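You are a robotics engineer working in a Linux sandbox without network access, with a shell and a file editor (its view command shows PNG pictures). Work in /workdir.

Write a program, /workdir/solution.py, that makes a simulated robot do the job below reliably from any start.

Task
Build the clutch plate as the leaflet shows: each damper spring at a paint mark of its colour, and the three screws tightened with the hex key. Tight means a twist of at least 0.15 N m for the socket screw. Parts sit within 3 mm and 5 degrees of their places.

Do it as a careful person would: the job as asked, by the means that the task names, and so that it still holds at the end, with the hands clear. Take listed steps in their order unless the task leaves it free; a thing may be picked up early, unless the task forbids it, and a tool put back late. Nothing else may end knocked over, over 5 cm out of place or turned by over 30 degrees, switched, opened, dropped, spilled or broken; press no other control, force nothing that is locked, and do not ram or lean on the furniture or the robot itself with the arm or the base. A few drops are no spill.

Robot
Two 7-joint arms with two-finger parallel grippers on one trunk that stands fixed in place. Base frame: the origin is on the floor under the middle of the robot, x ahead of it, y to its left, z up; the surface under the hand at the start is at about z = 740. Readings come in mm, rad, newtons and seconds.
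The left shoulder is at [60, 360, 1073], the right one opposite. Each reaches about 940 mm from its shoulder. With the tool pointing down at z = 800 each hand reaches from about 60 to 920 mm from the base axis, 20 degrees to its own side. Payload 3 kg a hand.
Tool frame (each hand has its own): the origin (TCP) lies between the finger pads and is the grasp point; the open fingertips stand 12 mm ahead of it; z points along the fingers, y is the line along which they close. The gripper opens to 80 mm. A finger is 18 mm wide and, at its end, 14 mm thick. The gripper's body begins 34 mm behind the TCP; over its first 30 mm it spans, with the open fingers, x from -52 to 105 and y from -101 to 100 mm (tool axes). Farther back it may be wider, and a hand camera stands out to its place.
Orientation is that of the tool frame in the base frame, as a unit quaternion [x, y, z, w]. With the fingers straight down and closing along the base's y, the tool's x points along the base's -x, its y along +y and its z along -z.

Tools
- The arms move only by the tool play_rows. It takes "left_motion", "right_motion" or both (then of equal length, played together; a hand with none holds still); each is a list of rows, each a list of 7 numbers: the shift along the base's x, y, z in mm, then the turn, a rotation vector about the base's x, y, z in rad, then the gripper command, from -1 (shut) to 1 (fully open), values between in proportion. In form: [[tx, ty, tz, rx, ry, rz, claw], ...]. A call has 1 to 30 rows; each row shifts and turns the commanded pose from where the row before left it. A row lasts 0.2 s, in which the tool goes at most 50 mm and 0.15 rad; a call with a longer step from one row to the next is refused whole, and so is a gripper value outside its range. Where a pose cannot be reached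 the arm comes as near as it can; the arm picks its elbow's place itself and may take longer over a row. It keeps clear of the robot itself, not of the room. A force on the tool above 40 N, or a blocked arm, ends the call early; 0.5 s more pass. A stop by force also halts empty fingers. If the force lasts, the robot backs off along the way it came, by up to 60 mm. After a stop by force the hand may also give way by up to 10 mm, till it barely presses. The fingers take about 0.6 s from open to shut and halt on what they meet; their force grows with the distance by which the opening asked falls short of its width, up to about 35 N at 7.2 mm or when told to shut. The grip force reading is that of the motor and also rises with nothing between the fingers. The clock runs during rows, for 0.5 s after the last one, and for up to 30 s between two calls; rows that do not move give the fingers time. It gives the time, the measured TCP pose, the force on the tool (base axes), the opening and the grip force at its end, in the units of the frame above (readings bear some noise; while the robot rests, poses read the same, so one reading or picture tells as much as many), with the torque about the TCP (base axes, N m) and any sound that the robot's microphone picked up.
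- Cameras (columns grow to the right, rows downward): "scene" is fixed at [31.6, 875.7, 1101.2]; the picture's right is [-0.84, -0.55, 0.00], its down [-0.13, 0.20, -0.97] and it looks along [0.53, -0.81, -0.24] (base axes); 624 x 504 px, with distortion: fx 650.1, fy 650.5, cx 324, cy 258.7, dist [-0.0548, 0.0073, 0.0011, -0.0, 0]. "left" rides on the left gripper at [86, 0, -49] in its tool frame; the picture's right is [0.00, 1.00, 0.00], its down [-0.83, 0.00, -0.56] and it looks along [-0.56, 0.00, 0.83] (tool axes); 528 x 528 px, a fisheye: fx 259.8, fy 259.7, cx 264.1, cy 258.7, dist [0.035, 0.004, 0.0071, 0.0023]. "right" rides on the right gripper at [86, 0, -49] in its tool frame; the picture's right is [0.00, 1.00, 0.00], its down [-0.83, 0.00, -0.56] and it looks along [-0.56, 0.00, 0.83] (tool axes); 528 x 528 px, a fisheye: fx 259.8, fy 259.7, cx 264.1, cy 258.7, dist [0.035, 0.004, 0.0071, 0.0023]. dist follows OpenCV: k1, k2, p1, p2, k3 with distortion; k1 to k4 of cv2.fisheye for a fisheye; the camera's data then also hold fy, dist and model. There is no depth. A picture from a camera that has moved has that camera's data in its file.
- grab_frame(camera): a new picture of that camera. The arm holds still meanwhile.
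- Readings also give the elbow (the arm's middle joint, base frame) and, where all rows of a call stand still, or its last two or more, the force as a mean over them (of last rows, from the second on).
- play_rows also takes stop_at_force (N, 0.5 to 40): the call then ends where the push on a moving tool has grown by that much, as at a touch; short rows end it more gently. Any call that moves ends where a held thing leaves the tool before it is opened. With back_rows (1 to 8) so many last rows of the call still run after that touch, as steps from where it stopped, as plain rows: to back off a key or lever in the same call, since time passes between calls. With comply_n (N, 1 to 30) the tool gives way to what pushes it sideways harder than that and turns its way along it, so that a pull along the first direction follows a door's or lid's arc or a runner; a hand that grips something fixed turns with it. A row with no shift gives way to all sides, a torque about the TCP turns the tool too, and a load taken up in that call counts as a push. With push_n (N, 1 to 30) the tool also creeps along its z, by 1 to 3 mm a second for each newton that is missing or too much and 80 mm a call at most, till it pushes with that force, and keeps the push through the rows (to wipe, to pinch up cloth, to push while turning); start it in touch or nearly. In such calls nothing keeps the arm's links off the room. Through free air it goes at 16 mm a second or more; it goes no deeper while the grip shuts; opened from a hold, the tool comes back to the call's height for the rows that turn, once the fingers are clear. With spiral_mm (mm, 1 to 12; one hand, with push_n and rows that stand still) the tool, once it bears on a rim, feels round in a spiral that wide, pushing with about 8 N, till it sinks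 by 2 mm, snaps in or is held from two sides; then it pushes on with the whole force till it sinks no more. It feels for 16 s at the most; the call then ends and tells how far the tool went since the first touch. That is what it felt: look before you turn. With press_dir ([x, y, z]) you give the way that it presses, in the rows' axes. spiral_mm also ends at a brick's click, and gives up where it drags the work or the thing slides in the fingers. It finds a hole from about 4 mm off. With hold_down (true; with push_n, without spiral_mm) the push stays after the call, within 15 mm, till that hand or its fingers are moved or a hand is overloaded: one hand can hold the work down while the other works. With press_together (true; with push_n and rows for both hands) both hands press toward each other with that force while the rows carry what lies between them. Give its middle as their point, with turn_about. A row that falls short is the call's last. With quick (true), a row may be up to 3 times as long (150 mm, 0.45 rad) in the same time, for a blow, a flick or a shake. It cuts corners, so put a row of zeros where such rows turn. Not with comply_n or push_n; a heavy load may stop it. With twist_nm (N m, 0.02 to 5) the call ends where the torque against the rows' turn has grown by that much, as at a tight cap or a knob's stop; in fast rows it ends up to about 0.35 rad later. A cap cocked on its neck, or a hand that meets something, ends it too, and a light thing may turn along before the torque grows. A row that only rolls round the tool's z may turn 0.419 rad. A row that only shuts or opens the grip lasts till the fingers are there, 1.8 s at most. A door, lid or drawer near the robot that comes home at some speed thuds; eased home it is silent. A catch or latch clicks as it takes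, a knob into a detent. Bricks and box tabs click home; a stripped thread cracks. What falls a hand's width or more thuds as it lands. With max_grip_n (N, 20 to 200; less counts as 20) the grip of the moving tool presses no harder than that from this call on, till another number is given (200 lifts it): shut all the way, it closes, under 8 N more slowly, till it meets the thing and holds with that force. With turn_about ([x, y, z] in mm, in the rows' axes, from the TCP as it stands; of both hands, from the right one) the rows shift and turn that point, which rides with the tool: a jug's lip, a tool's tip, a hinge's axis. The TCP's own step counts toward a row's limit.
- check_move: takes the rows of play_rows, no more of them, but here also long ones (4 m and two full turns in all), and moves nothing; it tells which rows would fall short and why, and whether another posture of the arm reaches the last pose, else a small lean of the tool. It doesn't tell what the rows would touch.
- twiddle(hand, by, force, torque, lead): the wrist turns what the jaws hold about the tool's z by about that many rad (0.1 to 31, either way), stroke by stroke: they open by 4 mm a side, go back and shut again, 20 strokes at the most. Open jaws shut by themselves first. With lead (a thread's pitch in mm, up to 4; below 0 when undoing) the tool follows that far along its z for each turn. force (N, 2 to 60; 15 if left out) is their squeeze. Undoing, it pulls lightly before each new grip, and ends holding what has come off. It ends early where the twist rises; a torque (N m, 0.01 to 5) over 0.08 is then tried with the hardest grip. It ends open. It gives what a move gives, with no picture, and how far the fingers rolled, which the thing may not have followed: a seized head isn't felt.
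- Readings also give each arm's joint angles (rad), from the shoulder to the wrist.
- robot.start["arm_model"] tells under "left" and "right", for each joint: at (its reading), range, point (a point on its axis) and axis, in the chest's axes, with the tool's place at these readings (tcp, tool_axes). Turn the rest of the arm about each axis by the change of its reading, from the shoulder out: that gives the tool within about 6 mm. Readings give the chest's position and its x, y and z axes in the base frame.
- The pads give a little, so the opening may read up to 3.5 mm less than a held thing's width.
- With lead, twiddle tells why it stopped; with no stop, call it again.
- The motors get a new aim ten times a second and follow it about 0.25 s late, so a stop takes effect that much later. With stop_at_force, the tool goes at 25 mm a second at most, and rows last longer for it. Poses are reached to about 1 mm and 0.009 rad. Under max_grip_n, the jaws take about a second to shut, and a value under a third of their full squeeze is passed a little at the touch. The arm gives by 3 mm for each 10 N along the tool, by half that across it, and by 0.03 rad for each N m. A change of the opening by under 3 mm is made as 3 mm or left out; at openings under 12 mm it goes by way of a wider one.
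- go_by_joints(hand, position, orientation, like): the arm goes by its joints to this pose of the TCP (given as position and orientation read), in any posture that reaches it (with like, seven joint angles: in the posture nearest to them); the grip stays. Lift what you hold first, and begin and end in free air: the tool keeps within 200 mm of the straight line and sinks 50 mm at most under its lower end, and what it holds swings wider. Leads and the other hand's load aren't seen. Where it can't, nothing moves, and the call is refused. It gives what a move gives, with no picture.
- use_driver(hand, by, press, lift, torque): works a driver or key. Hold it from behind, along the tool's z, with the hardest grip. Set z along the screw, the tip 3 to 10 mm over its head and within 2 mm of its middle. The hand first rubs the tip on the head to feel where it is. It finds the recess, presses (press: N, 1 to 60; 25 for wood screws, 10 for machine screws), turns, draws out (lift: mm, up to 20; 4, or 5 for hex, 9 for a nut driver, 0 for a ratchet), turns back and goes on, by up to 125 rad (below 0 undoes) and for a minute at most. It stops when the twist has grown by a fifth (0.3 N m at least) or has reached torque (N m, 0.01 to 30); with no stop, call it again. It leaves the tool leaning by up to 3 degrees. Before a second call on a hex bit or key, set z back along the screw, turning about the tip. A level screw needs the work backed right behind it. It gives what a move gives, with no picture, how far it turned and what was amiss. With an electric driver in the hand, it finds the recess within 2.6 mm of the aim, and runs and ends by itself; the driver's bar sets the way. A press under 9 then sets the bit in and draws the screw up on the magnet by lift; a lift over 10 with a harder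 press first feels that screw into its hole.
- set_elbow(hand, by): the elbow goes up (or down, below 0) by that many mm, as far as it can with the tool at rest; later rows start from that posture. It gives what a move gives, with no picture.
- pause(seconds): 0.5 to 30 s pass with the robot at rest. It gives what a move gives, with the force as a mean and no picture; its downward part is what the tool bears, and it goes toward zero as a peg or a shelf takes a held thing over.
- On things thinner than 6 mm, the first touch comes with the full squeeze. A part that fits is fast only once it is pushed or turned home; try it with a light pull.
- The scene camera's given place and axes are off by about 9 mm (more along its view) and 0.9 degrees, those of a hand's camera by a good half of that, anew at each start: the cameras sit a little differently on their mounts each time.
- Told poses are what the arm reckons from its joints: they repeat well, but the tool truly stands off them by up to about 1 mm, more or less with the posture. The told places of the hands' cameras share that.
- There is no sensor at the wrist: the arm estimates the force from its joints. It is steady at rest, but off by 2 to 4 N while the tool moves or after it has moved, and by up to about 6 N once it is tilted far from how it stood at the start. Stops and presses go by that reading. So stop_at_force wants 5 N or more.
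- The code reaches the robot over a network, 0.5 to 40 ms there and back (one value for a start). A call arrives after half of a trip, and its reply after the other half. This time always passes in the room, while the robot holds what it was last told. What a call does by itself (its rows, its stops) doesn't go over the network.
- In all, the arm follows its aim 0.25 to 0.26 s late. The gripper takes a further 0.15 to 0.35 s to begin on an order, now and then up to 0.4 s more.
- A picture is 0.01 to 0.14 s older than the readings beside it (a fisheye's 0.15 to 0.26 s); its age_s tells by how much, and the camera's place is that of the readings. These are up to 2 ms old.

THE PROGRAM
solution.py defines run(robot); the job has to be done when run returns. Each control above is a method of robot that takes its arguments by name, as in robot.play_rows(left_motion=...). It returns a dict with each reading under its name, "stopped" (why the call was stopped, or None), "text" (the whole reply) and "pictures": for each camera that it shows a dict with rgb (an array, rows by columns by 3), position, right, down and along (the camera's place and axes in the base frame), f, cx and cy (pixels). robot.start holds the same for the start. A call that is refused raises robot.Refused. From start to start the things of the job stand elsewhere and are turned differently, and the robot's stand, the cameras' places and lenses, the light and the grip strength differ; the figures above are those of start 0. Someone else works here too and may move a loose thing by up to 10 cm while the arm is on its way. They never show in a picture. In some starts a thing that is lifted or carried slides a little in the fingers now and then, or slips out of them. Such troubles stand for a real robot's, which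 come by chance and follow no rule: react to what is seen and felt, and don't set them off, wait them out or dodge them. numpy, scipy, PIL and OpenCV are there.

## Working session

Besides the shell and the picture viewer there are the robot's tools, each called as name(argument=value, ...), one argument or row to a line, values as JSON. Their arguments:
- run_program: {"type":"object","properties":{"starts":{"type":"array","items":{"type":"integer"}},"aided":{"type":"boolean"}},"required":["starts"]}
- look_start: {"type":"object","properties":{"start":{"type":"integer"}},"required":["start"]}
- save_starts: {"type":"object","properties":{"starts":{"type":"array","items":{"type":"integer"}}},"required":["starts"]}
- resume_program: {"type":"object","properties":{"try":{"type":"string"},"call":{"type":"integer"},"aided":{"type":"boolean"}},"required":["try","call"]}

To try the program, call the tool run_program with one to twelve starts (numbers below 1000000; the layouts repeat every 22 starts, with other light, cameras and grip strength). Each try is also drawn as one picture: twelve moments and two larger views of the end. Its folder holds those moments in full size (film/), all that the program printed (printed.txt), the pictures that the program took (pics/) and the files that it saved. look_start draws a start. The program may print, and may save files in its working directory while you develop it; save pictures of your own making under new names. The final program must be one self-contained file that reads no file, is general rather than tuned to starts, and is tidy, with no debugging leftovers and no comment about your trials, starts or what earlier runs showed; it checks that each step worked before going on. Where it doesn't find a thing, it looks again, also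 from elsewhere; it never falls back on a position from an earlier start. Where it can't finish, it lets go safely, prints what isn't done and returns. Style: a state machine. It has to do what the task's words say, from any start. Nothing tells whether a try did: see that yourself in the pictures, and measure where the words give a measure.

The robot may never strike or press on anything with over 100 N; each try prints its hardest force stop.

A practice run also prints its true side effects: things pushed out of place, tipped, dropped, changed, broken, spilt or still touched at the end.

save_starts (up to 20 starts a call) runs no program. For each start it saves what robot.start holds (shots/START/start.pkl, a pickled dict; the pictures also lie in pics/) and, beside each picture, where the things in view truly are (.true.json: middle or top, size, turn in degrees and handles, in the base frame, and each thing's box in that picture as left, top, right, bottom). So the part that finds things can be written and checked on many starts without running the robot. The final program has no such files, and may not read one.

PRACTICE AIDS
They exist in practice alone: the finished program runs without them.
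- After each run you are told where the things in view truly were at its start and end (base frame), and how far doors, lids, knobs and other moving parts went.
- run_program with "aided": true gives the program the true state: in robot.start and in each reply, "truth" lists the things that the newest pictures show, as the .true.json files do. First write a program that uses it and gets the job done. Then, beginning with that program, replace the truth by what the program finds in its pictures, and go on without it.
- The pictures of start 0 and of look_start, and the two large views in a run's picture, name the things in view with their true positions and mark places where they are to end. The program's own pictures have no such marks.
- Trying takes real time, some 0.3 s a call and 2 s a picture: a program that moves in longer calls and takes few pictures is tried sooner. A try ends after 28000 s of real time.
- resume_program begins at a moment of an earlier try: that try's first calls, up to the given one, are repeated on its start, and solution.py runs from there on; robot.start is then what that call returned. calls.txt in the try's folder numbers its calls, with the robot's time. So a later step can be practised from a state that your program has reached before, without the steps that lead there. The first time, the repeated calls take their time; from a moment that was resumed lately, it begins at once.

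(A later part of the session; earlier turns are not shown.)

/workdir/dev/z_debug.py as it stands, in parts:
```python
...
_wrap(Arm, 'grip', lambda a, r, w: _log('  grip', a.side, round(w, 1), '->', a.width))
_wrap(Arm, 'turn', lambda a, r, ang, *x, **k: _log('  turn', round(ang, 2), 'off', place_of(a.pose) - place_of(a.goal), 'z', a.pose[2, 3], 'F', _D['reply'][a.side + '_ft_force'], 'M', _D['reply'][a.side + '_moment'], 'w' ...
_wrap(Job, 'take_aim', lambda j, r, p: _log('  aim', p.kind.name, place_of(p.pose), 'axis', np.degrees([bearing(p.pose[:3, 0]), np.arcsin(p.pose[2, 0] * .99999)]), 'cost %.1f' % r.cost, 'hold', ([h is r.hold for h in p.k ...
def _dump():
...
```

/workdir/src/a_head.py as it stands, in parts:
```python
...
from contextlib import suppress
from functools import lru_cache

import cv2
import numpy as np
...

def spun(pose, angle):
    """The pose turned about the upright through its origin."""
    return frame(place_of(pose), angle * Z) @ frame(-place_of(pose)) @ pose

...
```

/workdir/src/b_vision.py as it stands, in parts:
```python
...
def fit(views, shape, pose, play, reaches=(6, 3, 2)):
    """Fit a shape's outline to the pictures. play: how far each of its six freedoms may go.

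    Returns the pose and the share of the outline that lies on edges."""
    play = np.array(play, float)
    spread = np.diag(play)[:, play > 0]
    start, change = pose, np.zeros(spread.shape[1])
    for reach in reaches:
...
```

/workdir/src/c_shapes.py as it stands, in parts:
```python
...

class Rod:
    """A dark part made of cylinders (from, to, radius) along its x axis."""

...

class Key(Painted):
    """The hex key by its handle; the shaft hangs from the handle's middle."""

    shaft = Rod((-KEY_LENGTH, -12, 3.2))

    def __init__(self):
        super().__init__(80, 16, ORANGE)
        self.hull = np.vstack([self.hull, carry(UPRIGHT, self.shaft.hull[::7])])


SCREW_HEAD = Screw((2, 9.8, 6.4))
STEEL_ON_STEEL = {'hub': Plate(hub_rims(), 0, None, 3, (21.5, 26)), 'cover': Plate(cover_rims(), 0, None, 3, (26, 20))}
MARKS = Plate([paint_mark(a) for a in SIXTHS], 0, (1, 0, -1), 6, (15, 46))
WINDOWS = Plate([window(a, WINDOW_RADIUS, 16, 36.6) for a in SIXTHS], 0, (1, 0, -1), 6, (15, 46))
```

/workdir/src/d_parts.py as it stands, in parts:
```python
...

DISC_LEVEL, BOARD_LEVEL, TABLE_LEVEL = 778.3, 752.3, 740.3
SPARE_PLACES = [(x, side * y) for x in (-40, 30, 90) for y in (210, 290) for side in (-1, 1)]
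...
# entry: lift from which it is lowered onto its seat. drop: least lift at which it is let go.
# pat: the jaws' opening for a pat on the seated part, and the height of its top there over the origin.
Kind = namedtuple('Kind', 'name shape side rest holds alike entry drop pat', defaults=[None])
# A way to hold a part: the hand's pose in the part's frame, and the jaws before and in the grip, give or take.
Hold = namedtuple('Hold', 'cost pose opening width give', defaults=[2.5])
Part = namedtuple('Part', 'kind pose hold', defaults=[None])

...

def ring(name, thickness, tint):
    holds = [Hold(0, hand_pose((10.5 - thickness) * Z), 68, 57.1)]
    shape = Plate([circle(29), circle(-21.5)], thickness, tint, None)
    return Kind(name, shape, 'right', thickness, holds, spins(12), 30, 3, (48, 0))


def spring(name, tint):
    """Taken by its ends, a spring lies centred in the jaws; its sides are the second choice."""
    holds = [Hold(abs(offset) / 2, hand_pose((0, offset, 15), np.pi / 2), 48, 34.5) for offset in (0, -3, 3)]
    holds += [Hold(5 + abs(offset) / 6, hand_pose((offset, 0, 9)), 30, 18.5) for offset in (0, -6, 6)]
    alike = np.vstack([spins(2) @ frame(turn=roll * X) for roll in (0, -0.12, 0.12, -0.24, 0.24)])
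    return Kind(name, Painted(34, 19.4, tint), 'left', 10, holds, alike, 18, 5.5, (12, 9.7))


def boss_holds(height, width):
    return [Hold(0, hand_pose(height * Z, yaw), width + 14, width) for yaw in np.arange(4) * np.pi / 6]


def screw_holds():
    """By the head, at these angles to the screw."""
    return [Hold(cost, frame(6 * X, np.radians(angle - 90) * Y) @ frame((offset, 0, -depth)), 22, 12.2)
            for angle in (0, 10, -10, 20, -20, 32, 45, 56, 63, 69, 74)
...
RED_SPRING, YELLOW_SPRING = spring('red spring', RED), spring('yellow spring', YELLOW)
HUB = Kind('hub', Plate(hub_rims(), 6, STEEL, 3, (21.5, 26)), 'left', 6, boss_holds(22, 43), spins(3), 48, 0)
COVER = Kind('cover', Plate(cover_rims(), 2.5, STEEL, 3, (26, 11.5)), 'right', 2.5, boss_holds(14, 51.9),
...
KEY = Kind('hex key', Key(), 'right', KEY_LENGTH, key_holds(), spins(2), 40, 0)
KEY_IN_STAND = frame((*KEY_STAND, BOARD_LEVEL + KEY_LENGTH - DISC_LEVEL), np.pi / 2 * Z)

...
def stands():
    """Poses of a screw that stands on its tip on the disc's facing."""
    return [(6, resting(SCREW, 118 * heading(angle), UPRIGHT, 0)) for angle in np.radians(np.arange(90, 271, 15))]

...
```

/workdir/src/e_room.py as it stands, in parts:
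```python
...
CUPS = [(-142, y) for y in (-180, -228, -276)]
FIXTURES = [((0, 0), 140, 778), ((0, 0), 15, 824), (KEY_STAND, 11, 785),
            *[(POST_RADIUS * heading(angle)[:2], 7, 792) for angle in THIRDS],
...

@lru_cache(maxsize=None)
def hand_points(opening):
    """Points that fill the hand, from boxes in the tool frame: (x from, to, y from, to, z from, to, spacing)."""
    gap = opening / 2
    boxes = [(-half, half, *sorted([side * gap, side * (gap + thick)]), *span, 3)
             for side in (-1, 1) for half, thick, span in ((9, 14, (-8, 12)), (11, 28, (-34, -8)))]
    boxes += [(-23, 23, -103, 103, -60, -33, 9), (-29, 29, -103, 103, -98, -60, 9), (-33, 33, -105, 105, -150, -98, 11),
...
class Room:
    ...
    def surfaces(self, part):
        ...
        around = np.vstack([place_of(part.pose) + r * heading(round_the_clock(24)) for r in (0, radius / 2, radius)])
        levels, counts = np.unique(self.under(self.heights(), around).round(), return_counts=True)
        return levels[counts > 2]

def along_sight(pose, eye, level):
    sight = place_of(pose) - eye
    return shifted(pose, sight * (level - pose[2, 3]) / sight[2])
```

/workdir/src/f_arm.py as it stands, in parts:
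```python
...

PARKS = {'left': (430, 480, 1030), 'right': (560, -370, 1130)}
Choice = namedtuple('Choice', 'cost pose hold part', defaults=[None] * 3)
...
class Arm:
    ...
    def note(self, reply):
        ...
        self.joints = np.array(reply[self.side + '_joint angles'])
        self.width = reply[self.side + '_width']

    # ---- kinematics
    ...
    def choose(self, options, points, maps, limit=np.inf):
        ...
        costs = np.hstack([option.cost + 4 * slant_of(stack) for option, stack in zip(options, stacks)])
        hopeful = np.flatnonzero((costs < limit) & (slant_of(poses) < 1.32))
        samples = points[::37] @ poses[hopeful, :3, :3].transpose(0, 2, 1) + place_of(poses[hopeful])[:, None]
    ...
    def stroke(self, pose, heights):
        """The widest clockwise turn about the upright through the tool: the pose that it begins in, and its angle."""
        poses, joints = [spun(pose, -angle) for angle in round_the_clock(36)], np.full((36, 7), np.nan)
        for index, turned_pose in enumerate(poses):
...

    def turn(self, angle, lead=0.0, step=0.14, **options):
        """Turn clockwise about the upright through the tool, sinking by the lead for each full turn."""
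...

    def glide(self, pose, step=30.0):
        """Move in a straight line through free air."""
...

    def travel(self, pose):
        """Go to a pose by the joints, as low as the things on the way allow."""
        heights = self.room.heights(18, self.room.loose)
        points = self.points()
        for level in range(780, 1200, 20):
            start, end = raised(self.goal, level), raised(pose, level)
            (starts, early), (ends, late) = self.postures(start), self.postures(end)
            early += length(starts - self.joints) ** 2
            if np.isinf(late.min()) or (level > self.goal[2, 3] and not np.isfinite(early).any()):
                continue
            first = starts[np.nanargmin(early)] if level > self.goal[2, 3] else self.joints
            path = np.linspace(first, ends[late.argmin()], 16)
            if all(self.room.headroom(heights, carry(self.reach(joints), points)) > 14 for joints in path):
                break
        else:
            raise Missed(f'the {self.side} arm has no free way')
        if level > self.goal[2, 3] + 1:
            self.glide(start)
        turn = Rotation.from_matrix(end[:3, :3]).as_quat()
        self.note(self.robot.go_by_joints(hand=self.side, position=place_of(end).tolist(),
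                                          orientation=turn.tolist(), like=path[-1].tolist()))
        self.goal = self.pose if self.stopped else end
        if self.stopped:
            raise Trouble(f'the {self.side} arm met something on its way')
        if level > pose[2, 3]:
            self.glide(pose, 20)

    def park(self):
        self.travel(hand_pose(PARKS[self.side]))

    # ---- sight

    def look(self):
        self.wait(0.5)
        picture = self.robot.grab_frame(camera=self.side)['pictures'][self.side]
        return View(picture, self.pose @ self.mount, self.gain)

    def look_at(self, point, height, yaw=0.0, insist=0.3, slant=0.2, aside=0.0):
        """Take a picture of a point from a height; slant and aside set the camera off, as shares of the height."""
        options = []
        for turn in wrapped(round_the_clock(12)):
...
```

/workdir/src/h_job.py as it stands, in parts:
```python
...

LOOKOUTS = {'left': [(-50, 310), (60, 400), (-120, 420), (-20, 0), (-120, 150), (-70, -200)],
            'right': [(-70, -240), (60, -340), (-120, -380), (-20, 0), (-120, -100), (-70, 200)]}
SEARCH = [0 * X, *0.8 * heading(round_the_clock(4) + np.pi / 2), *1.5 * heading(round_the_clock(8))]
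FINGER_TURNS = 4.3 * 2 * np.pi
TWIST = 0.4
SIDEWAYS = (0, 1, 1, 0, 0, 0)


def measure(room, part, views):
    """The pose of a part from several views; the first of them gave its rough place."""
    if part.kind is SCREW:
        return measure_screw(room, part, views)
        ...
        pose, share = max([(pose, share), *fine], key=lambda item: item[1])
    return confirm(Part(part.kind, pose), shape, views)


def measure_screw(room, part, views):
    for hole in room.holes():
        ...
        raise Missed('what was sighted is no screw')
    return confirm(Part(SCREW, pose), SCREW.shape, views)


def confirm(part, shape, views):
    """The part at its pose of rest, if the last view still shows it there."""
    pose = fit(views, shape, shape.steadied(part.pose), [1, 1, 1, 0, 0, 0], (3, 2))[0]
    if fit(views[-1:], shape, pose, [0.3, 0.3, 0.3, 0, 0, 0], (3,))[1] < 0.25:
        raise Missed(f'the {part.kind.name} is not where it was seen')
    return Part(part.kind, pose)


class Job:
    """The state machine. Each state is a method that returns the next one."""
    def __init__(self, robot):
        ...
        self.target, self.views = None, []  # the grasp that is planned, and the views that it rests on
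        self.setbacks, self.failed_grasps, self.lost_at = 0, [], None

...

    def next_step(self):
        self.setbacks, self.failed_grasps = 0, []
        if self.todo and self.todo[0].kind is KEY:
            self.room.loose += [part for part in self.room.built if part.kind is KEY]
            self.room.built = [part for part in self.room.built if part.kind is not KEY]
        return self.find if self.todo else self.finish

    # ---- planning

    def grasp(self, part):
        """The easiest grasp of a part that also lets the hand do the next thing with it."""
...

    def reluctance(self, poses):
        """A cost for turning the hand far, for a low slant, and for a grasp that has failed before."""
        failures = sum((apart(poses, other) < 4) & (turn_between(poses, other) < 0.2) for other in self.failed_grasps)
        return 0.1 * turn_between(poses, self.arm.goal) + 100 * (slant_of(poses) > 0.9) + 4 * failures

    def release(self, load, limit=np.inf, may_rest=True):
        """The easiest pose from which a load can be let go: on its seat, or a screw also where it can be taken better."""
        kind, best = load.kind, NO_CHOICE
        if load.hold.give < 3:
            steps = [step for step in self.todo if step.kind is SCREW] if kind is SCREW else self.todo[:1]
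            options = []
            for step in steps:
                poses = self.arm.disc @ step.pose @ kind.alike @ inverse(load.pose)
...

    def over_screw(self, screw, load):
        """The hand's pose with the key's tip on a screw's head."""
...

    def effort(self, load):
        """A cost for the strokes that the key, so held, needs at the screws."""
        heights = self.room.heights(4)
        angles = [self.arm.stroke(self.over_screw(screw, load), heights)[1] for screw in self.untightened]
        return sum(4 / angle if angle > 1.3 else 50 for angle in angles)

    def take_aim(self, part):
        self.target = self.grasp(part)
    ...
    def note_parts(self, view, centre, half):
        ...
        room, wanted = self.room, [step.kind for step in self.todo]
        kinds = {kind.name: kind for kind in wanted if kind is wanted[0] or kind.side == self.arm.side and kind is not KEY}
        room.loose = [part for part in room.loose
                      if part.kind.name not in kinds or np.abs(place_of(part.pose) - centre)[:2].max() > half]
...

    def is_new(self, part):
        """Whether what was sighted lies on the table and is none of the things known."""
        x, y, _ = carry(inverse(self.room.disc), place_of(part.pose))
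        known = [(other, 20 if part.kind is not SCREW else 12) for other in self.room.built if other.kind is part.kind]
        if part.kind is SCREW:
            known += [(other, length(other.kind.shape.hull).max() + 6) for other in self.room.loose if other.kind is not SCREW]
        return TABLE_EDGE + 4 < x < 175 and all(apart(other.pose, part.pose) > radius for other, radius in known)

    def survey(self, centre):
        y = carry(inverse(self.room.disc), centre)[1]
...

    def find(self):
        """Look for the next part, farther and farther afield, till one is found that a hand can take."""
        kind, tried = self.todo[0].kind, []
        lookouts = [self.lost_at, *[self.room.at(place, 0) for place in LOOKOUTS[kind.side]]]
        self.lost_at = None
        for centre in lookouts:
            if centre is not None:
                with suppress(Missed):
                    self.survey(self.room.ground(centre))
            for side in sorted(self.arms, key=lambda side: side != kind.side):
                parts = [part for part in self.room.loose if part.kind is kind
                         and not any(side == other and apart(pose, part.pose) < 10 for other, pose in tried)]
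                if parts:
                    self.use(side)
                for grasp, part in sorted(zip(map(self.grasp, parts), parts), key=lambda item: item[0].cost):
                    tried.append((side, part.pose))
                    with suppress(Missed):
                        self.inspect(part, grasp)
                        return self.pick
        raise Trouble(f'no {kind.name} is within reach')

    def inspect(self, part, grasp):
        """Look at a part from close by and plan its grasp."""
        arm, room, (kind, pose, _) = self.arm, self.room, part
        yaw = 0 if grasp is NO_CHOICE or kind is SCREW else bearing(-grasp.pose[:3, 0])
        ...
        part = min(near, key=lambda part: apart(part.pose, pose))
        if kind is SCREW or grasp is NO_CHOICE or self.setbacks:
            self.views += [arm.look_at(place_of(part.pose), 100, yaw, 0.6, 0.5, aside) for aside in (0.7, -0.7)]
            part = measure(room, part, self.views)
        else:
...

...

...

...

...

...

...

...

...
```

View /workdir/v/a.png

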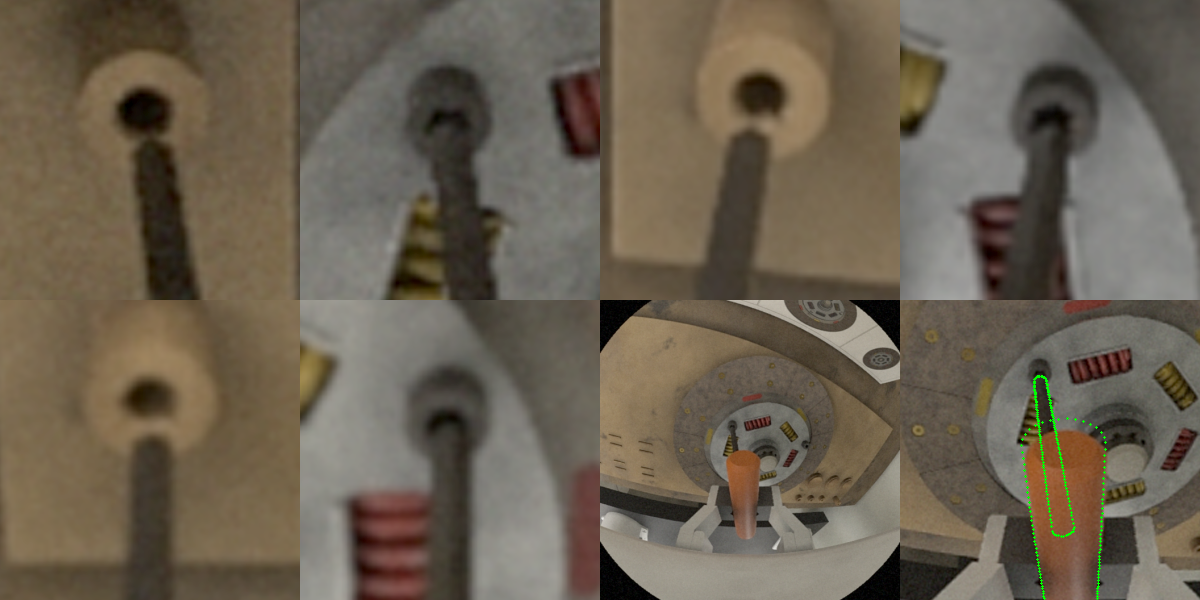

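```bash
cd /workdir/dev && cp -r ../src src_v2 && cat > e1.py <<'E'
from ed import *
# ---- geometry / vision
sub('a_head.py','''def spun(pose, angle):
    """The pose turned about the upright through its origin."""
    return frame(place_of(pose), angle * Z) @ frame(-place_of(pose)) @ pose''','''def spun(pose, angle, point):
    """The pose turned about the upright through a point."""
    return frame(point, angle * Z) @ frame(-point) @ pose''')
sub('b_vision.py','''    """Fit a shape's outline to the pictures. play: how far each of its six freedoms may go.

    Returns the pose and the share of the outline that lies on edges."""
    play = np.array(play, float)
    spread = np.diag(play)[:, play > 0]
''','''    """Fit a shape's outline to the pictures. Returns the pose and the share of the outline that lies on edges.

    play: how far each of the six freedoms may go, or a row of six for each way in which the shape can move."""
    play = np.array(play, float)
    spread = play.T if play.ndim > 1 else np.diag(play)[:, play > 0]
''')
sub('c_shapes.py','''class Rod:
''','''class Ring(Plate):
    """A ring's inner wall lies in the shade, so its hole shows by the upper edge."""

    def outline(self, eye):
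        points, normals = super().outline(eye)
        points[length(points[:, :2]) < 25, 2] = 0
        return points, normals


class Rod:
''')
between('c_shapes.py','class Key(Painted):','SCREW_HEAD =','''class Key(Painted):
    """The hex key by its handle; the shaft hangs from the handle's middle."""

    def __init__(self):
        super().__init__(76, 16, ORANGE)
        self.hull = np.vstack([self.hull, carry(UPRIGHT, KEY_SHAFT.hull[::7])])


class Shaft(Rod):
    """The key's shaft, of which the hand's camera sees the lower end past the handle."""

    def outline(self, eye):
        points, normals = super().outline(eye)
        seen = points[:, 0] < 32 - KEY_LENGTH
        return points[seen], normals[seen]


KEY_SHAFT = Shaft((-KEY_LENGTH, -8, 3.2))
''')
# ---- parts
sub('d_parts.py','''# pat: the jaws' opening for a pat on the seated part, and the height of its top there over the origin.
Kind = namedtuple('Kind', 'name shape side rest holds alike entry drop pat', defaults=[None])''','''# leeway: how early it may touch down on its seat, having slid in the jaws.
# pat: the jaws' opening for a pat on the seated part, and the height of its top there over the origin.
Kind = namedtuple('Kind', 'name shape side rest holds alike entry drop leeway pat', defaults=[None])''')
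between('d_parts.py','def ring(name','def screw_holds','''def ring(name, thickness, tint):
    holds = [Hold(cost, hand_pose((12 - share * thickness) * Z), 68, 57.1) for cost, share in ((0, 1.5), (1, 0.65), (3, 0.45))]
    shape = Ring([circle(29.3), circle(-21.8)], thickness, tint, None)
    return Kind(name, shape, 'right', thickness, holds, spins(36), 30, 3, 2.5, (48, 0))


def spring(name, tint):
    """Taken by its ends, a spring lies centred in the jaws; its sides are the second choice."""
    holds = [Hold(cost + abs(offset) / 2, hand_pose((0, offset, height), np.pi / 2), opening, 34.5)
             for cost, height, opening in ((0, 15, 48), (4, 16.5, 42)) for offset in (0, -3, 3)]
    holds += [Hold(cost + abs(offset) / 6, hand_pose((offset, 0, height)), opening, 18.5)
              for cost, height, opening in ((5, 9, 30), (9, 15.5, 25)) for offset in (0, -6, 6)]
    alike = np.vstack([spins(2) @ frame(turn=roll * X) for roll in (0, -0.12, 0.12, -0.24, 0.24)])
    return Kind(name, Painted(34, 19.4, tint), 'left', 10, holds, alike, 18, 5.5, 2.5, (12, 9.7))


def boss_holds(height, width):
    return [Hold(0, hand_pose(height * Z, yaw), width + 14, width) for yaw in np.arange(4) * np.pi / 6]


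''')
between('d_parts.py',"HUB = Kind(",'KEY_IN_STAND =','''HUB = Kind('hub', Plate(hub_rims(), 6, STEEL, 3, (21.5, 26)), 'left', 6, boss_holds(17, 43), spins(3), 48, 0, 8.5, (50, 0))
COVER = Kind('cover', Plate(cover_rims(), 2.5, STEEL, 3, (26, 11.5)), 'right', 2.5, boss_holds(13.5, 51.9),
             spins(3), 34, 0, 8.5, (58, 0))
SCREW = Kind('screw', Screw((-9.7, 2, 3.8), *SCREW_HEAD.sections), 'right', 10, screw_holds(), spins(36, X), 11, 0, 2.5)
KEY = Kind('hex key', Key(), 'right', KEY_LENGTH, key_holds(), spins(2), 40, 0, 12)
''')
sub('d_parts.py',"UPRIGHT, 0)) for angle","UPRIGHT, FACING_LEVEL - DISC_LEVEL))\n            for angle")
sub('d_parts.py',"DISC_LEVEL, BOARD_LEVEL, TABLE_LEVEL = 778.3, 752.3, 740.3","FACING_LEVEL, DISC_LEVEL, BOARD_LEVEL, TABLE_LEVEL = 780.3, 778.3, 752.3, 740.3\nDISC_RADIUS = 140")
between('e_room.py','FIXTURES = [','@lru_cache','''FIXTURES = [((0, 0), DISC_RADIUS, DISC_LEVEL), ((0, 0), 15, 824), (KEY_STAND, 11, 785),
            *[(117.5 * way[:2], 22.5, FACING_LEVEL) for way in heading(round_the_clock(48))],
            *[(POST_RADIUS * heading(angle)[:2], 7, 791.8) for angle in THIRDS],
            *[(peg, 24, 760.3) for peg in PEGS], *[(peg, 17, 767) for peg in PEGS], *[(cup, 10, 765) for cup in CUPS]]


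''')
sub('e_room.py',"np.unique(self.under(self.heights(), around).round(), return_counts=True)","np.unique(self.under(self.heights(), around), return_counts=True)")
sub('e_room.py','''

def along_sight(''','''
    def seated(self, part):
        """The part moved onto the surface that it all but touches, if there is one."""
        gaps = self.surfaces(part) - carry(part.pose, part.kind.shape.hull)[:, 2].min()
        gap = min(gaps, key=abs, default=np.inf)
        return Part(part.kind, shifted(part.pose, gap * Z)) if abs(gap) < 2.5 else part

    def way_out(self, part):
        """The shift that draws a part out from under the disc's rim."""
        points = carry(inverse(self.disc) @ part.pose, part.kind.shape.hull)
        depth = DISC_RADIUS + 5 - length(points[points[:, 2] < -9, :2]).min(initial=np.inf)
        return max(depth, 0) * unit((place_of(part.pose) - place_of(self.disc)) * (1, 1, 0))


def along_sight(''')
# ---- arm
sub('f_arm.py',"PARKS = {'left': (430, 480, 1030), 'right': (560, -370, 1130)}","PARKS = {'left': (400, 470, 1250), 'right': (400, -360, 1370)}")
sub('f_arm.py',"""in the tool frame

    def note""","""in the tool frame
        self.failures = []  # poses that were tried in vain

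    def note""")
sub('f_arm.py',"""        self.width = reply[self.side + '_width']
""","""        self.width, self.twist = reply[self.side + '_width'], reply[self.side + '_moment'][2]
""")
sub('f_arm.py',"""        hopeful = np""","""        costs += sum(4 * ((apart(poses, other) < 4) & (turn_between(poses, other) < 0.2)) for other in self.failures)
        hopeful = np""")
sub('f_arm.py',"[spun(pose, -angle) for","[spun(pose, -angle, place_of(pose)) for")
between('f_arm.py','    def turn(self','    def glide(','''    def turn(self, angle, point, lead=0.0, step=0.14, **options):
        """Turn clockwise about the upright through a point, sinking by the lead for each full turn."""
        count = int(np.ceil(abs(angle) / step))
        return self.follow([shifted(spun(self.goal, -part, point), -lead * part / (2 * np.pi) * Z)
                            for part in angle * np.arange(1, count + 1) / count], **options)

''')
between('f_arm.py','    def travel(self','    def park(','''    def travel(self, pose):
        """Go to a pose, as low as the things on the way allow. A load is carried gently."""
        if apart(pose, self.goal) < 2 and turn_between(pose, self.goal) < 0.05:
            return self.glide(pose, 20)
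        start, end, first, last = self.route(pose)
        self.failures.append(pose)
        if start[2, 3] > self.goal[2, 3] + 1:
            self.glide(start, 20)
        if (self.load and max(slant_of(start), slant_of(end)) < 0.6) or not self.swing(end, last):
            self.trace(end, first, last)
            if np.abs(self.joints - last).max() > 0.6:
                self.swing(end, last)
        if end[2, 3] > pose[2, 3]:
            self.glide(pose, 20)
        self.failures.pop()

    def route(self, pose):
        """The lowest free way to a pose: its two ends, and the joint angles there."""
        heights = self.room.heights(18, self.room.loose)
        points = self.points()
        for level in range(780, 1200, 20):
            start, end = raised(self.goal, level), raised(pose, level)
            (starts, early), (ends, late) = self.postures(start), self.postures(end)
            early += length(starts - self.joints) ** 2
            if np.isinf(late.min()) or (level > self.goal[2, 3] and not np.isfinite(early).any()):
                continue
            first, last = starts[np.nanargmin(early)] if level > self.goal[2, 3] else self.joints, ends[late.argmin()]
            if all(self.room.headroom(heights, carry(self.reach(joints), points)) > 14
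                   for joints in np.linspace(first, last, 16)):
                return start, end, first, last
        self.failures.append(pose)
        raise Missed(f'the {self.side} arm has no free way')

    def swing(self, pose, joints):
        """Go to a pose by the joints. Tells whether the robot found a way."""
        turn = Rotation.from_matrix(pose[:3, :3]).as_quat()
        try:
            self.note(self.robot.go_by_joints(hand=self.side, position=place_of(pose).tolist(),
                                              orientation=turn.tolist(), like=joints.tolist()))
        except self.robot.Refused:
            return False
        self.goal = self.pose if self.stopped else pose
        if self.stopped:
            raise Trouble(f'the {self.side} arm was stopped on its way')
        return True

    def trace(self, pose, first, last):
        """Go to a pose in short rows, along the way that the tool takes between two postures."""
        errors = [inverse(self.reach(joints)) @ end for joints, end in ((first, self.goal), (last, pose))]
        errors = [np.r_[place_of(error), 100 * rotation_of(error)] for error in errors]
        poses = np.array([moved(self.reach(joints), error)
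                          for joints, error in zip(np.linspace(first, last, 300), np.linspace(*errors, 300))])
        steps = np.maximum(length(np.diff(place_of(poses), axis=0)) / 24, turn_between(poses[1:], poses[:-1]) / 0.12)
        if not self.follow([*poses[1:][np.diff(np.cumsum(steps) // 1, prepend=0) > 0], pose]):
            raise Trouble(f'the {self.side} arm was stopped on its way')
        if length(place_of(self.pose) - place_of(pose)) > 5 and not self.swing(pose, last):
            raise Trouble(f'the {self.side} arm did not get to its place')

''')
# ---- job
between('h_job.py','LOOKOUTS = {','def measure(','''LOOKOUTS = {'left': [(-50, 310), (60, 400), (-120, 420), (-20, 0), (-120, 150), (-70, -200)],
            'right': [(-70, -240), (60, -340), (-120, -380), (-20, 0), (-120, -100), (-70, 200)]}
SEARCH = [0 * X, *0.9 * heading(round_the_clock(6)), *1.7 * heading(round_the_clock(12))]
SIDEWAYS = (0, 1, 1, 0, 0, 0)
SEATED_HEAD = 802.6  # level of a screw's top when it is home
LEFT_FOR_KEY = 2.0  # how far above that the fingers leave it
TWIST = 0.3
PATIENCE = 10  # setbacks that one step may have


''')
sub('h_job.py',"    return confirm(Part(part.kind, pose), shape, views)\n\n\ndef measure_screw","    return confirm(room.seated(Part(part.kind, shape.steadied(pose))), shape, views)\n\n\ndef measure_screw")
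sub('h_job.py',"    return confirm(Part(SCREW, pose), SCREW.shape, views)","    return confirm(room.seated(Part(SCREW, SCREW.shape.steadied(pose))), SCREW.shape, views)")
between('h_job.py','def confirm(','class Job','''def confirm(part, shape, views):
    """The part at its exact place on its level, if the last view still shows it there."""
    pose = fit(views, shape, part.pose, np.c_[part.pose[:2, :3], np.zeros((2, 3))], (3, 2))[0]
    if fit(views[-1:], shape, pose, [0.3, 0.3, 0.3, 0, 0, 0], (3,))[1] < 0.25:
        raise Missed(f'the {part.kind.name} is not where it was seen')
    return Part(part.kind, pose)


''')
sub('h_job.py',"self.setbacks, self.failed_grasps, self.lost_at = 0, [], None","self.setbacks, self.lost_at = 0, None")
between('h_job.py','    def next_step(','    # ---- planning','''    def next_step(self):
        self.setbacks = 0
        for arm in self.arms.values():
            arm.failures = []
        if self.todo and self.todo[0].kind is KEY:
            self.room.loose += [part for part in self.room.built if part.kind is KEY]
            self.room.built = [part for part in self.room.built if part.kind is not KEY]
        return self.find if self.todo else self.finish

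''')
between('h_job.py','    def reluctance(','    def release(','''    def reluctance(self, poses):
        """A cost for turning the hand far, and for a low slant."""
        return 0.1 * turn_between(poses, self.arm.goal) + 100 * (slant_of(poses) > 0.9)

    def open_steps(self, kind):
        """The steps that come next; like parts may go in in any order."""
        return list(takewhile(lambda step: step.kind is kind, self.todo))

''')
sub('a_head.py',"from functools import lru_cache\n","from functools import lru_cache\nfrom itertools import takewhile\n")
sub('h_job.py',"""            steps = [step for step in self.todo if step.kind is SCREW] if kind is SCREW else self.todo[:1]
            options = []
            for step in steps:""","""            options = []
            for step in self.open_steps(kind):""")
between('h_job.py','    def over_screw(','    def take_aim(','''    def effort(self, load):
        """A cost for the strokes that the key, so held, needs at the screws."""
        heights = self.room.heights(4)
        poses = [key_on(self.arm.disc @ screw, load) for screw in self.untightened]
        return sum(4 / angle if angle > 1.3 else 50 for _, angle in (self.arm.stroke(pose, heights) for pose in poses))

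''')
sub('h_job.py',"class Job:",'''def key_on(screw, load, yaw=0.0):
    """The hand's pose with the key upright and its tip on a screw's head."""
    return frame(place_of(screw) + (10 + KEY_LENGTH) * Z, yaw * Z) @ inverse(load.pose)


class Job:''')
sub('h_job.py',"""        kinds = {kind.name: kind for kind in wanted if kind is wanted[0] or kind.side == self.arm.side and kind is not KEY}
""","""        kinds = {kind.name: kind for kind in wanted if kind is wanted[0] or (kind.pat and kind.side == self.arm.side)}
""")
between('h_job.py','    def is_new(','    def survey(','''    def is_new(self, part):
        """Whether what was sighted lies on the table and is none of the parts that are built in."""
        x = carry(inverse(self.room.disc), place_of(part.pose))[0]
        known = [other for other in self.room.built if other.kind is part.kind and part.kind is not WASHER]
        return TABLE_EDGE + 4 < x < 175 and all(apart(other.pose, part.pose) > 13 for other in known)

''')
between('h_job.py','    def find(self)','    def inspect(','''    def find(self):
        """Look for the next part, farther and farther afield, till one is found that a hand can take."""
        kind, tried = self.todo[0].kind, []
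        for centre in [self.lost_at, *[self.room.at(place, 0) for place in LOOKOUTS[kind.side]]]:
            if centre is not None:
                with suppress(Missed):
                    self.survey(self.room.ground(centre))
            for side in sorted(self.arms, key=lambda side: side != kind.side):
                parts = [part for part in self.room.loose if part.kind is kind
                         and not any(side == other and apart(pose, part.pose) < 10 for other, pose in tried)]
                if parts:
                    self.use(side)
                for grasp, part in sorted(zip(map(self.grasp, parts), parts), key=self.urgency):
                    tried.append((side, part.pose))
                    with suppress(Missed):
                        return self.inspect(part, grasp)
        raise Trouble(f'no {kind.name} is within reach')

    def urgency(self, candidate):
        """What lies on the disc is taken first, then what is easiest."""
        grasp, part = candidate
        return apart(part.pose, self.room.disc) > DISC_RADIUS, grasp.cost

''')
between('h_job.py','        if kind is SCREW or grasp is NO_CHOICE or self.setbacks:','    def close_on(','''        if kind is SCREW or grasp is NO_CHOICE or self.setbacks:
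            self.views += [arm.look_at(place_of(part.pose), 100, yaw, 0.6, 0.5, aside) for aside in (0.7, -0.7)]
            part = measure(room, part, self.views)
        else:
            part = Part(kind, fit(self.views, kind.shape, part.pose, [4, 4, 0, 0, 0, 10])[0])
        seats = [step for step in self.open_steps(kind) if apart(arm.disc @ step.pose, part.pose) < 3]
        fallen_in = seats and (self.lost_at is not None or kind is SCREW) and kind is not KEY
        self.lost_at = None
        if fallen_in:
            self.step = seats[0]
            room.loose = [other for other in room.loose if apart(other.pose, part.pose) > 9]
            return self.run_down if kind is SCREW else self.check
        self.take_aim(part)
        return self.pick

    def pick(self):
        arm, grasp = self.arm, self.target
        arm.grip(grasp.hold.opening)
        arm.travel(shifted(grasp.pose, 32 * Z))
        grasp = self.take_aim(measure(self.room, grasp.part, [*self.views, arm.look()]))
        self.close_on(grasp)
        way_out = self.room.way_out(grasp.part)
        if way_out.any():
            arm.lift(3)
            arm.glide(shifted(arm.goal, way_out), 8)
        arm.lift(45 if arm.load.kind is KEY else 30)
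        self.check_load(arm.look())
        return self.aim_key if arm.load.kind is KEY and self.untightened else self.place

''')
sub('h_job.py',"self.failed_grasps.append(grasp.pose)","arm.failures.append(grasp.pose)")
sub('h_job.py',"self.failed_grasps.pop()","arm.failures.pop()")
between('h_job.py','    def check_load(','    def let_go(','''    def check_load(self, view):
        """See that the part is still in the jaws. Follow a screw or the key if it has turned or slid there."""
        arm, (kind, held, hold) = self.arm, self.arm.load
        if abs(arm.width - hold.width) > hold.give:
            raise Trouble(f'the {kind.name} is no longer rightly in the jaws')
        pose = arm.pose @ held
        if kind is KEY:
            pose = fit([view], KEY_SHAFT, pose @ UPRIGHT, [0, 0, 0, 0, 3, 3], (10, 6, 3, 2))[0] @ inverse(UPRIGHT)
        elif kind is SCREW and hold.give < 3:
            slide, swing = np.r_[2 * pose[2, :3], 0, 0, 0], (0, 0, 0.6, 0, 10, 0)
            seen, share = fit([view], SCREW.shape, pose, [slide, swing], (10, 6, 3, 2))
            if share > 0.55 and (turn_between(seen, pose) > 0.12 or abs(seen[2, 3] - pose[2, 3]) > 1.5):
                pose = seen
        arm.load = arm.load._replace(pose=inverse(arm.pose) @ pose)

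    # ---- putting a part in

    def place(self):
        arm, load = self.arm, self.arm.load
        kind, release = load.kind, self.release(load)
        if release is NO_CHOICE:
            raise Trouble(f'the {kind.name} cannot be put in as it is held')
        if release.part is None:
            self.set_down(release.pose)
            return self.find
        self.step = release.part
        arm.travel(shifted(release.pose, kind.entry * Z))
        view = arm.look()
        self.check_load(view)
        pose = shifted(release.pose @ load.pose @ inverse(arm.load.pose), self.drift(view))
        height = kind.entry
        for offset in SEARCH:
            arm.glide(shifted(pose, offset + height * Z))
            left = arm.feel(shifted(pose, offset - 0.5 * Z))
            if left < kind.leeway:
                break
            height = left + 3
            arm.lift(4)
        else:
            raise Trouble(f'the {kind.name} does not go in')
        self.let_go(6)
        return self.run_down if kind is SCREW else self.check

    def drift(self, view):
        """How far the disc lies from its known place, as the arm sees it in its present posture."""
        disc, share = fit([view], MARKS, self.arm.disc, [1, 1, 0, 0, 0, 0], (3, 2))
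        return (place_of(disc) - place_of(self.arm.disc)) * (share > 0.25)

''')
between('h_job.py','    def check(self)','    def tick_off(','''    def pat(self, top, opening):
        """Press lightly with the fingertips on what stands at a point. Returns how much higher than that it is."""
        arm = self.arm
        poses = hand_pose(top + 24 * Z, bearing(-arm.goal[:3, 0])) @ spins(12)
        pose = arm.choose([Choice(turn_between(poses, arm.goal), poses)], hand_points(opening), self.room.maps()).pose
        if pose is None:
            raise Missed(f'the {arm.side} hand cannot reach the seat')
        arm.grip(opening)
        arm.travel(pose)
        excess = arm.feel(shifted(pose, -18 * Z), 10) - 6
        arm.lift(25)
        return excess

    def check(self):
        """Feel that the part lies flat on its seat, and see that it is there and rightly turned."""
        arm, (kind, seat, _) = self.arm, self.step
        seat = arm.disc @ seat
        excess = self.pat(place_of(seat) + kind.pat[1] * Z, kind.pat[0]) if kind.pat else 0
        view = arm.look_at(place_of(seat), 130, bearing(-arm.goal[:3, 0]))
        pose, share = fit([view], STEEL_ON_STEEL.get(kind.name, kind.shape), seat, [1, 1, 1, 0, 0, 2])
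        if abs(excess) > 1.7 or share < 0.3 or apart(pose, seat) > 2.8 or turn_between(pose, seat) > 0.08:
            self.room.loose.append(Part(kind, shifted(seat, max(excess, 0) * Z)))
            raise Trouble(f'the {kind.name} does not sit rightly')
        return self.tick_off(seat)

''')
between('h_job.py','    def run_down(self)','    # ---- trouble and the end','''    def run_down(self):
        """Start the screw with the fingers and run it down till it stands a little short of the cover."""
        angles = {side: self.finger_stroke(arm, self.step.pose)[1] for side, arm in self.arms.items()}
        arm = self.use(self.arm.side if angles[self.arm.side] > 2.5 else max(angles, key=angles.get))
        screw = self.gauge_screw(arm.disc @ self.step.pose)
        turns = (screw[2, 3] + 10 - SEATED_HEAD - LEFT_FOR_KEY) / LEAD
        if turns < 0.7:
            self.untightened.append(inverse(arm.disc) @ screw)
            return self.tick_off(screw)
        self.setbacks += 1
        start, stroke = self.finger_stroke(arm, inverse(arm.disc) @ screw)
        if stroke < 1 or self.setbacks >= PATIENCE:
            raise Trouble('the screw cannot be run down')
        count = int(np.ceil(2 * np.pi * turns / stroke))
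        angle = 2 * np.pi * turns / count
        arm.travel(shifted(start, 20 * Z))
        arm.feel(start, 9, 5)
        for index in range(count):
            if index:
                arm.turn(-angle, place_of(screw), step=0.4)
            arm.grip(0)
            turned_well = abs(arm.width - 12.2) < 2 and arm.turn(angle, place_of(screw), LEAD, 0.4)
            arm.grip(20)
            if not turned_well:
                raise Trouble('the screw does not turn in the fingers')
        arm.lift(20)
        return self.run_down

    def finger_stroke(self, arm, screw):
        return arm.stroke(hand_pose(place_of(arm.disc @ screw) + 15 * Z), self.room.heights(4))

    def gauge_screw(self, screw):
        """Feel how high a screw stands in its post, and see just where."""
        arm = self.arm
        self.lost_at = place_of(screw)
        excess = self.pat(place_of(screw) + 6 * Z, 0) - 4
        arm.grip(20)
        pose, share = fit([arm.look()], SCREW_HEAD, shifted(screw, excess * Z), SIDEWAYS, (3, 2))
        if share < 0.45 or apart(pose, screw) > 2.5 or not -9 < excess < 2:
            raise Trouble('the screw does not stand in its post')
        self.lost_at = None
        return pose

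    def aim_key(self):
        """Bring the key over the next screw, and feel its tip into the socket."""
        arm, screw = self.arm, self.arm.disc @ self.untightened[0]
        start, self.angle = arm.stroke(key_on(screw, arm.load), self.room.heights(4))
        yaw = bearing((start @ arm.load.pose)[:3, 0])
        arm.travel(shifted(start, 32 * Z))
        view = arm.look()
        self.check_load(view)
        screw = fit([view], SCREW_HEAD, screw, SIDEWAYS, (3, 2))[0]
        excess = self.peck(shifted(key_on(screw, arm.load, yaw), 3.5 * start[:3, 1]), 12)
        arm.load = arm.load._replace(pose=arm.load.pose @ frame(-excess * Z))
        arm.lift(32 - excess)
        self.check_load(arm.look())
        for index, offset in enumerate(SEARCH):
            pose = shifted(key_on(screw, arm.load, yaw), offset)
            if self.peck(pose) < -2.5:
                self.axis = place_of(screw) + offset
                return self.drive
            arm.lift(2)
        raise Trouble('the key does not find the socket')

    def peck(self, pose, height=2.5):
        """Lower the key from above a pose till it touches. Returns how far above the pose that is."""
        self.arm.glide(shifted(pose, height * Z), 15)
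        return self.arm.feel(shifted(pose, -6 * Z), 5, 1.5) - 6

    def drive(self):
        """Turn the screw stroke by stroke, as long as the key finds its way back in, till it is tight."""
        arm = self.arm
        for _ in range(12):
            start = arm.goal
            for sixth in range(int(self.angle * 3 / np.pi + 0.01)):
                if not arm.turn(np.pi / 3, self.axis, LEAD, 0.07, twist_nm=TWIST) and self.is_tight():
                    arm.lift(12, 3)
                    self.untightened.pop(0)
                    self.setbacks = 0
                    return self.aim_key if self.untightened else self.place
            sunk = start[2, 3] - arm.goal[2, 3]
            self.untightened[0] = shifted(self.untightened[0], -sunk * Z)
            arm.turn(-0.04, self.axis)
            arm.lift(8, 3)
            arm.turn(0.04 - (sixth + 1) * np.pi / 3, self.axis)
            if self.peck(shifted(start, (4.2 - sunk) * Z)) > -2.5:
                arm.lift(10)
                self.setbacks += 0.3
                return self.aim_key
        raise Trouble('the screw does not get tight')

    def is_tight(self):
        """Take the load off the key. Tells whether the screw was bearing enough twist."""
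        arm = self.arm
        arm.wait(0.5)
        loaded = arm.twist
        arm.turn(-0.15, self.axis, step=0.03)
        arm.wait(0.5)
        return loaded - arm.twist > 0.25

''')
sub('h_job.py',"job.recover if job.setbacks < 7 else","job.recover if job.setbacks < PATIENCE else")
sub('h_job.py',"""        arm.slide(shifted(arm.goal, 30 * Z), 10)
        if arm.load:
""","""        arm.slide(shifted(arm.goal, 30 * Z), 10)
        if arm.load and arm.load.kind is KEY:
            return self.aim_key if self.untightened else self.place
        if arm.load:
""")
E
python3 e1.py && python3 - <<'E'
import re
s=open('/workdir/dev/z_debug.py').read()
s=s.replace("job.setbacks < 7","job.setbacks < PATIENCE")
s=s.replace("_wrap(Job, 'take_aim'","""_wrap(Job, 'pat', lambda j, r, *a: _log('  pat', round(r, 1)))
_wrap(Job, 'peck', lambda j, r, *a: _log('  peck', round(r, 1)))
_wrap(Job, 'is_tight', lambda j, r, *a: _log('  is_tight', r))
_wrap(Arm, 'wait', lambda a, r, t: a.load and a.load.kind is KEY and _log('  wait M', _D['reply'][a.side + '_moment'], 'w', a.width))
def _screws():
    return [(t['centre'], t['yaw'], t['tilt']) for t in (_D['truth'] or []) if t['name'] in ('socket screw', 'long hex key') and t['centre'][2] > 785]
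_wrap(Job, 'check_load', lambda j, r, v: j.arm.load.kind is KEY and _log('  key', 'tip in tool', carry(j.arm.load.pose, -KEY_LENGTH * Z), _screws()))
_wrap(Job, 'take_aim'""")
s=s.replace("'M', _D['reply'][a.side + '_moment'], 'w', a.width, 'q7', a.joints[6]))","'M', _D['reply'][a.side + '_moment'], 'w', a.width, 'q7', round(a.joints[6], 2), r))")
open('/workdir/dev/z_debug.py','w').write(s)
E
cd /workdir && dev/mk.sh && cd dev && cat > t38.py <<'E'
from st import *
run='016_start63'; j=job_at(run,431); V=[view(run,n) for n in (436,439,444)]
t=time.time(); p=measure(j.room,Part(WASHER,frame((556,-61,790.3))),V); print(place_of(p.pose),np.degrees(np.arccos(p.pose[2,2])),fit(V,WASHER.shape,p.pose,[1,1,1,0,0,0],(2,))[1],time.time()-t)
t=time.time(); g=j.grasp(p); print(g.cost,g.hold and g.hold.cost,time.time()-t)
for run,n in (('016_start52',272),('016_start45',282),('016_start45',334)):
    j=job_at(run,n); j.use=None; j.arm=j.arms['right']; j.room.loose=[p for p in j.room.loose if p.kind is not SCREW]
    for p in j.room.loose:
        if p.kind is j.todo[0].kind: t=time.time(); g=j.grasp(p); print(run,place_of(p.pose),g.cost,g.hold and g.hold.cost,g.pose is not None and np.degrees(bearing(-g.pose[:3,0])),time.time()-t)
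for side,a in j.arms.items():
    q,c=a.postures(hand_pose(PARKS[side])); print(side,q[c.argmin()],c.min())
for run,ns in (('016_start47',(660,664,669)),('016_start47',(732,735,738,742)),('016_start49',(674,677,680,683)),('016_start47',(807,811,816))):
    j=job_at(run,ns[0]); V=[view(run,n) for n in ns]; T=[t for t in V[0].truth if t['name']=='socket screw' and 788<t['centre'][2]<792]
    for t in T:
        if length(V[0].eye[:2]-t['centre'][:2])<50:
            p=measure(j.room,Part(SCREW,frame(np.array(t['centre'])+(3,-3,0))@UPRIGHT),V); print(t['centre'],place_of(p.pose),np.degrees(np.arcsin(p.pose[2,0]*.99999)),fit(V,SCREW.shape,p.pose,[1,1,1,0,0,0],(2,))[1])
E
python3 t38.py
```

```text
[556.34 -61.51 790.07] 13.535027349281929 0.3582554517133956 4.575347423553467
3.9007127166895432 1 0.20406270027160645
016_start52 [ 423.71 -319.31  763.  ] 3.815230468048065 0 -140.00000000000006 0.27610111236572266
016_start45 [ 373.53 -418.81  763.  ] 5.320130826012699 0 -140.00000000000006 0.293351411819458
016_start45 [ 373.53 -344.83  762.  ] 1.4985443670998015 0 80.0 0.1714925765991211
left [-0.34 -0.62  0.02  2.2   0.01  1.56 -0.32] 0.03615729620118367
right [ 0.01 -0.54 -0.    1.82 -0.    1.86  0.  ] 0.02573424976508208
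[414.0, 153.0, 790.0] [413.47 153.44 790.  ] 89.74376527084115 0.5347593582887701
[383.0, 101.0, 790.0] [383.31 100.82 790.  ] 89.74376527084115 0.7217741935483871
[445.0, 129.0, 790.0] [445.26 128.68 790.  ] 89.74376527083832 0.5642023346303502
[414.0, 153.0, 790.0] [413.51 153.24 790.  ] 89.74376527084115 0.6120218579234973
```

```bash
cd /workdir/dev && cat > e2.py <<'E'
from ed import *
sub('d_parts.py','''# A way to hold a part: the hand's pose in the part's frame, and the jaws before and in the grip, give or take.
Hold = namedtuple('Hold', 'cost pose opening width give', defaults=[2.5])''','''# A way to hold a part: the hand's pose in the part's frame, and the jaws before and in the grip, give or take.
# plunge: how much deeper the fingertips go if nothing stops them.
Hold = namedtuple('Hold', 'cost pose opening width give plunge', defaults=[2.5, 0])''')
sub('d_parts.py','''    holds = [Hold(cost, hand_pose((12 - share * thickness) * Z), 68, 57.1) for cost, share in ((0, 1.5), (1, 0.65), (3, 0.45))]
''','''    holds = [Hold(cost, hand_pose((12 + gap - thickness) * Z), 68, 57.1, plunge=1.8) for cost, gap in ((0, 0.4), (3, 1.4))]
''')
sub('h_job.py',"if arm.feel(grasp.pose, 9, 5) > 2.5:","if arm.feel(shifted(grasp.pose, -hold.plunge * Z), 9, 5) > 2.5 + hold.plunge:")
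E
python3 e2.py; cat > hook_key.txt <<'E'
def HOOK(job, state):
    if state.__name__ == 'next_step' and len(job.todo) == 15:
        k = int(round(job.room.disc[0, 3] / 50)) % 3
        job.todo = [job.todo[10], job.todo[11 + k], job.todo[14]]
    if state.__name__ == 'find' and job.todo[0].kind is SCREW and not job.setbacks:
        job.room.loose = [Part(SCREW, p) for p in job.room.holes()[:3]]
    return state
E
cd /workdir && dev/mk.sh "$(cat dev/hook_key.txt)"; cd dev; python3 - <<'E'
from truth import things
for k in range(22):
    C,T=things(k); print(k,C,sum(1 for t in T if 'screw' in t['name'] and t['centre'][2]==763),end=' | ')
E
```

```text
0 [547.  70.] 1 | 1 [447. -80.] 2 | 2 [747. -30.] 2 | 3 [497.  70.] 1 | 4 [497.  70.] 1 | 5 [547.  70.] 0 | 6 [697. -80.] 2 | 7 [497.  70.] 1 | 8 [497.  20.] 2 | 9 [497. -80.] 1 | 10 [497. -80.] 1 | 11 [597.  20.] 1 | 12 [497.  70.] 2 | 13 [447. -80.] 1 | 14 [547. -30.] 2 | 15 [497.  20.] 2 | 16 [547.  20.] 1 | 17 [547.  70.] 2 | 18 [597.  20.] 2 | 19 [547.  20.] 2 | 20 [547. -30.] 2 | 21 [547. -30.] 2 | 
```

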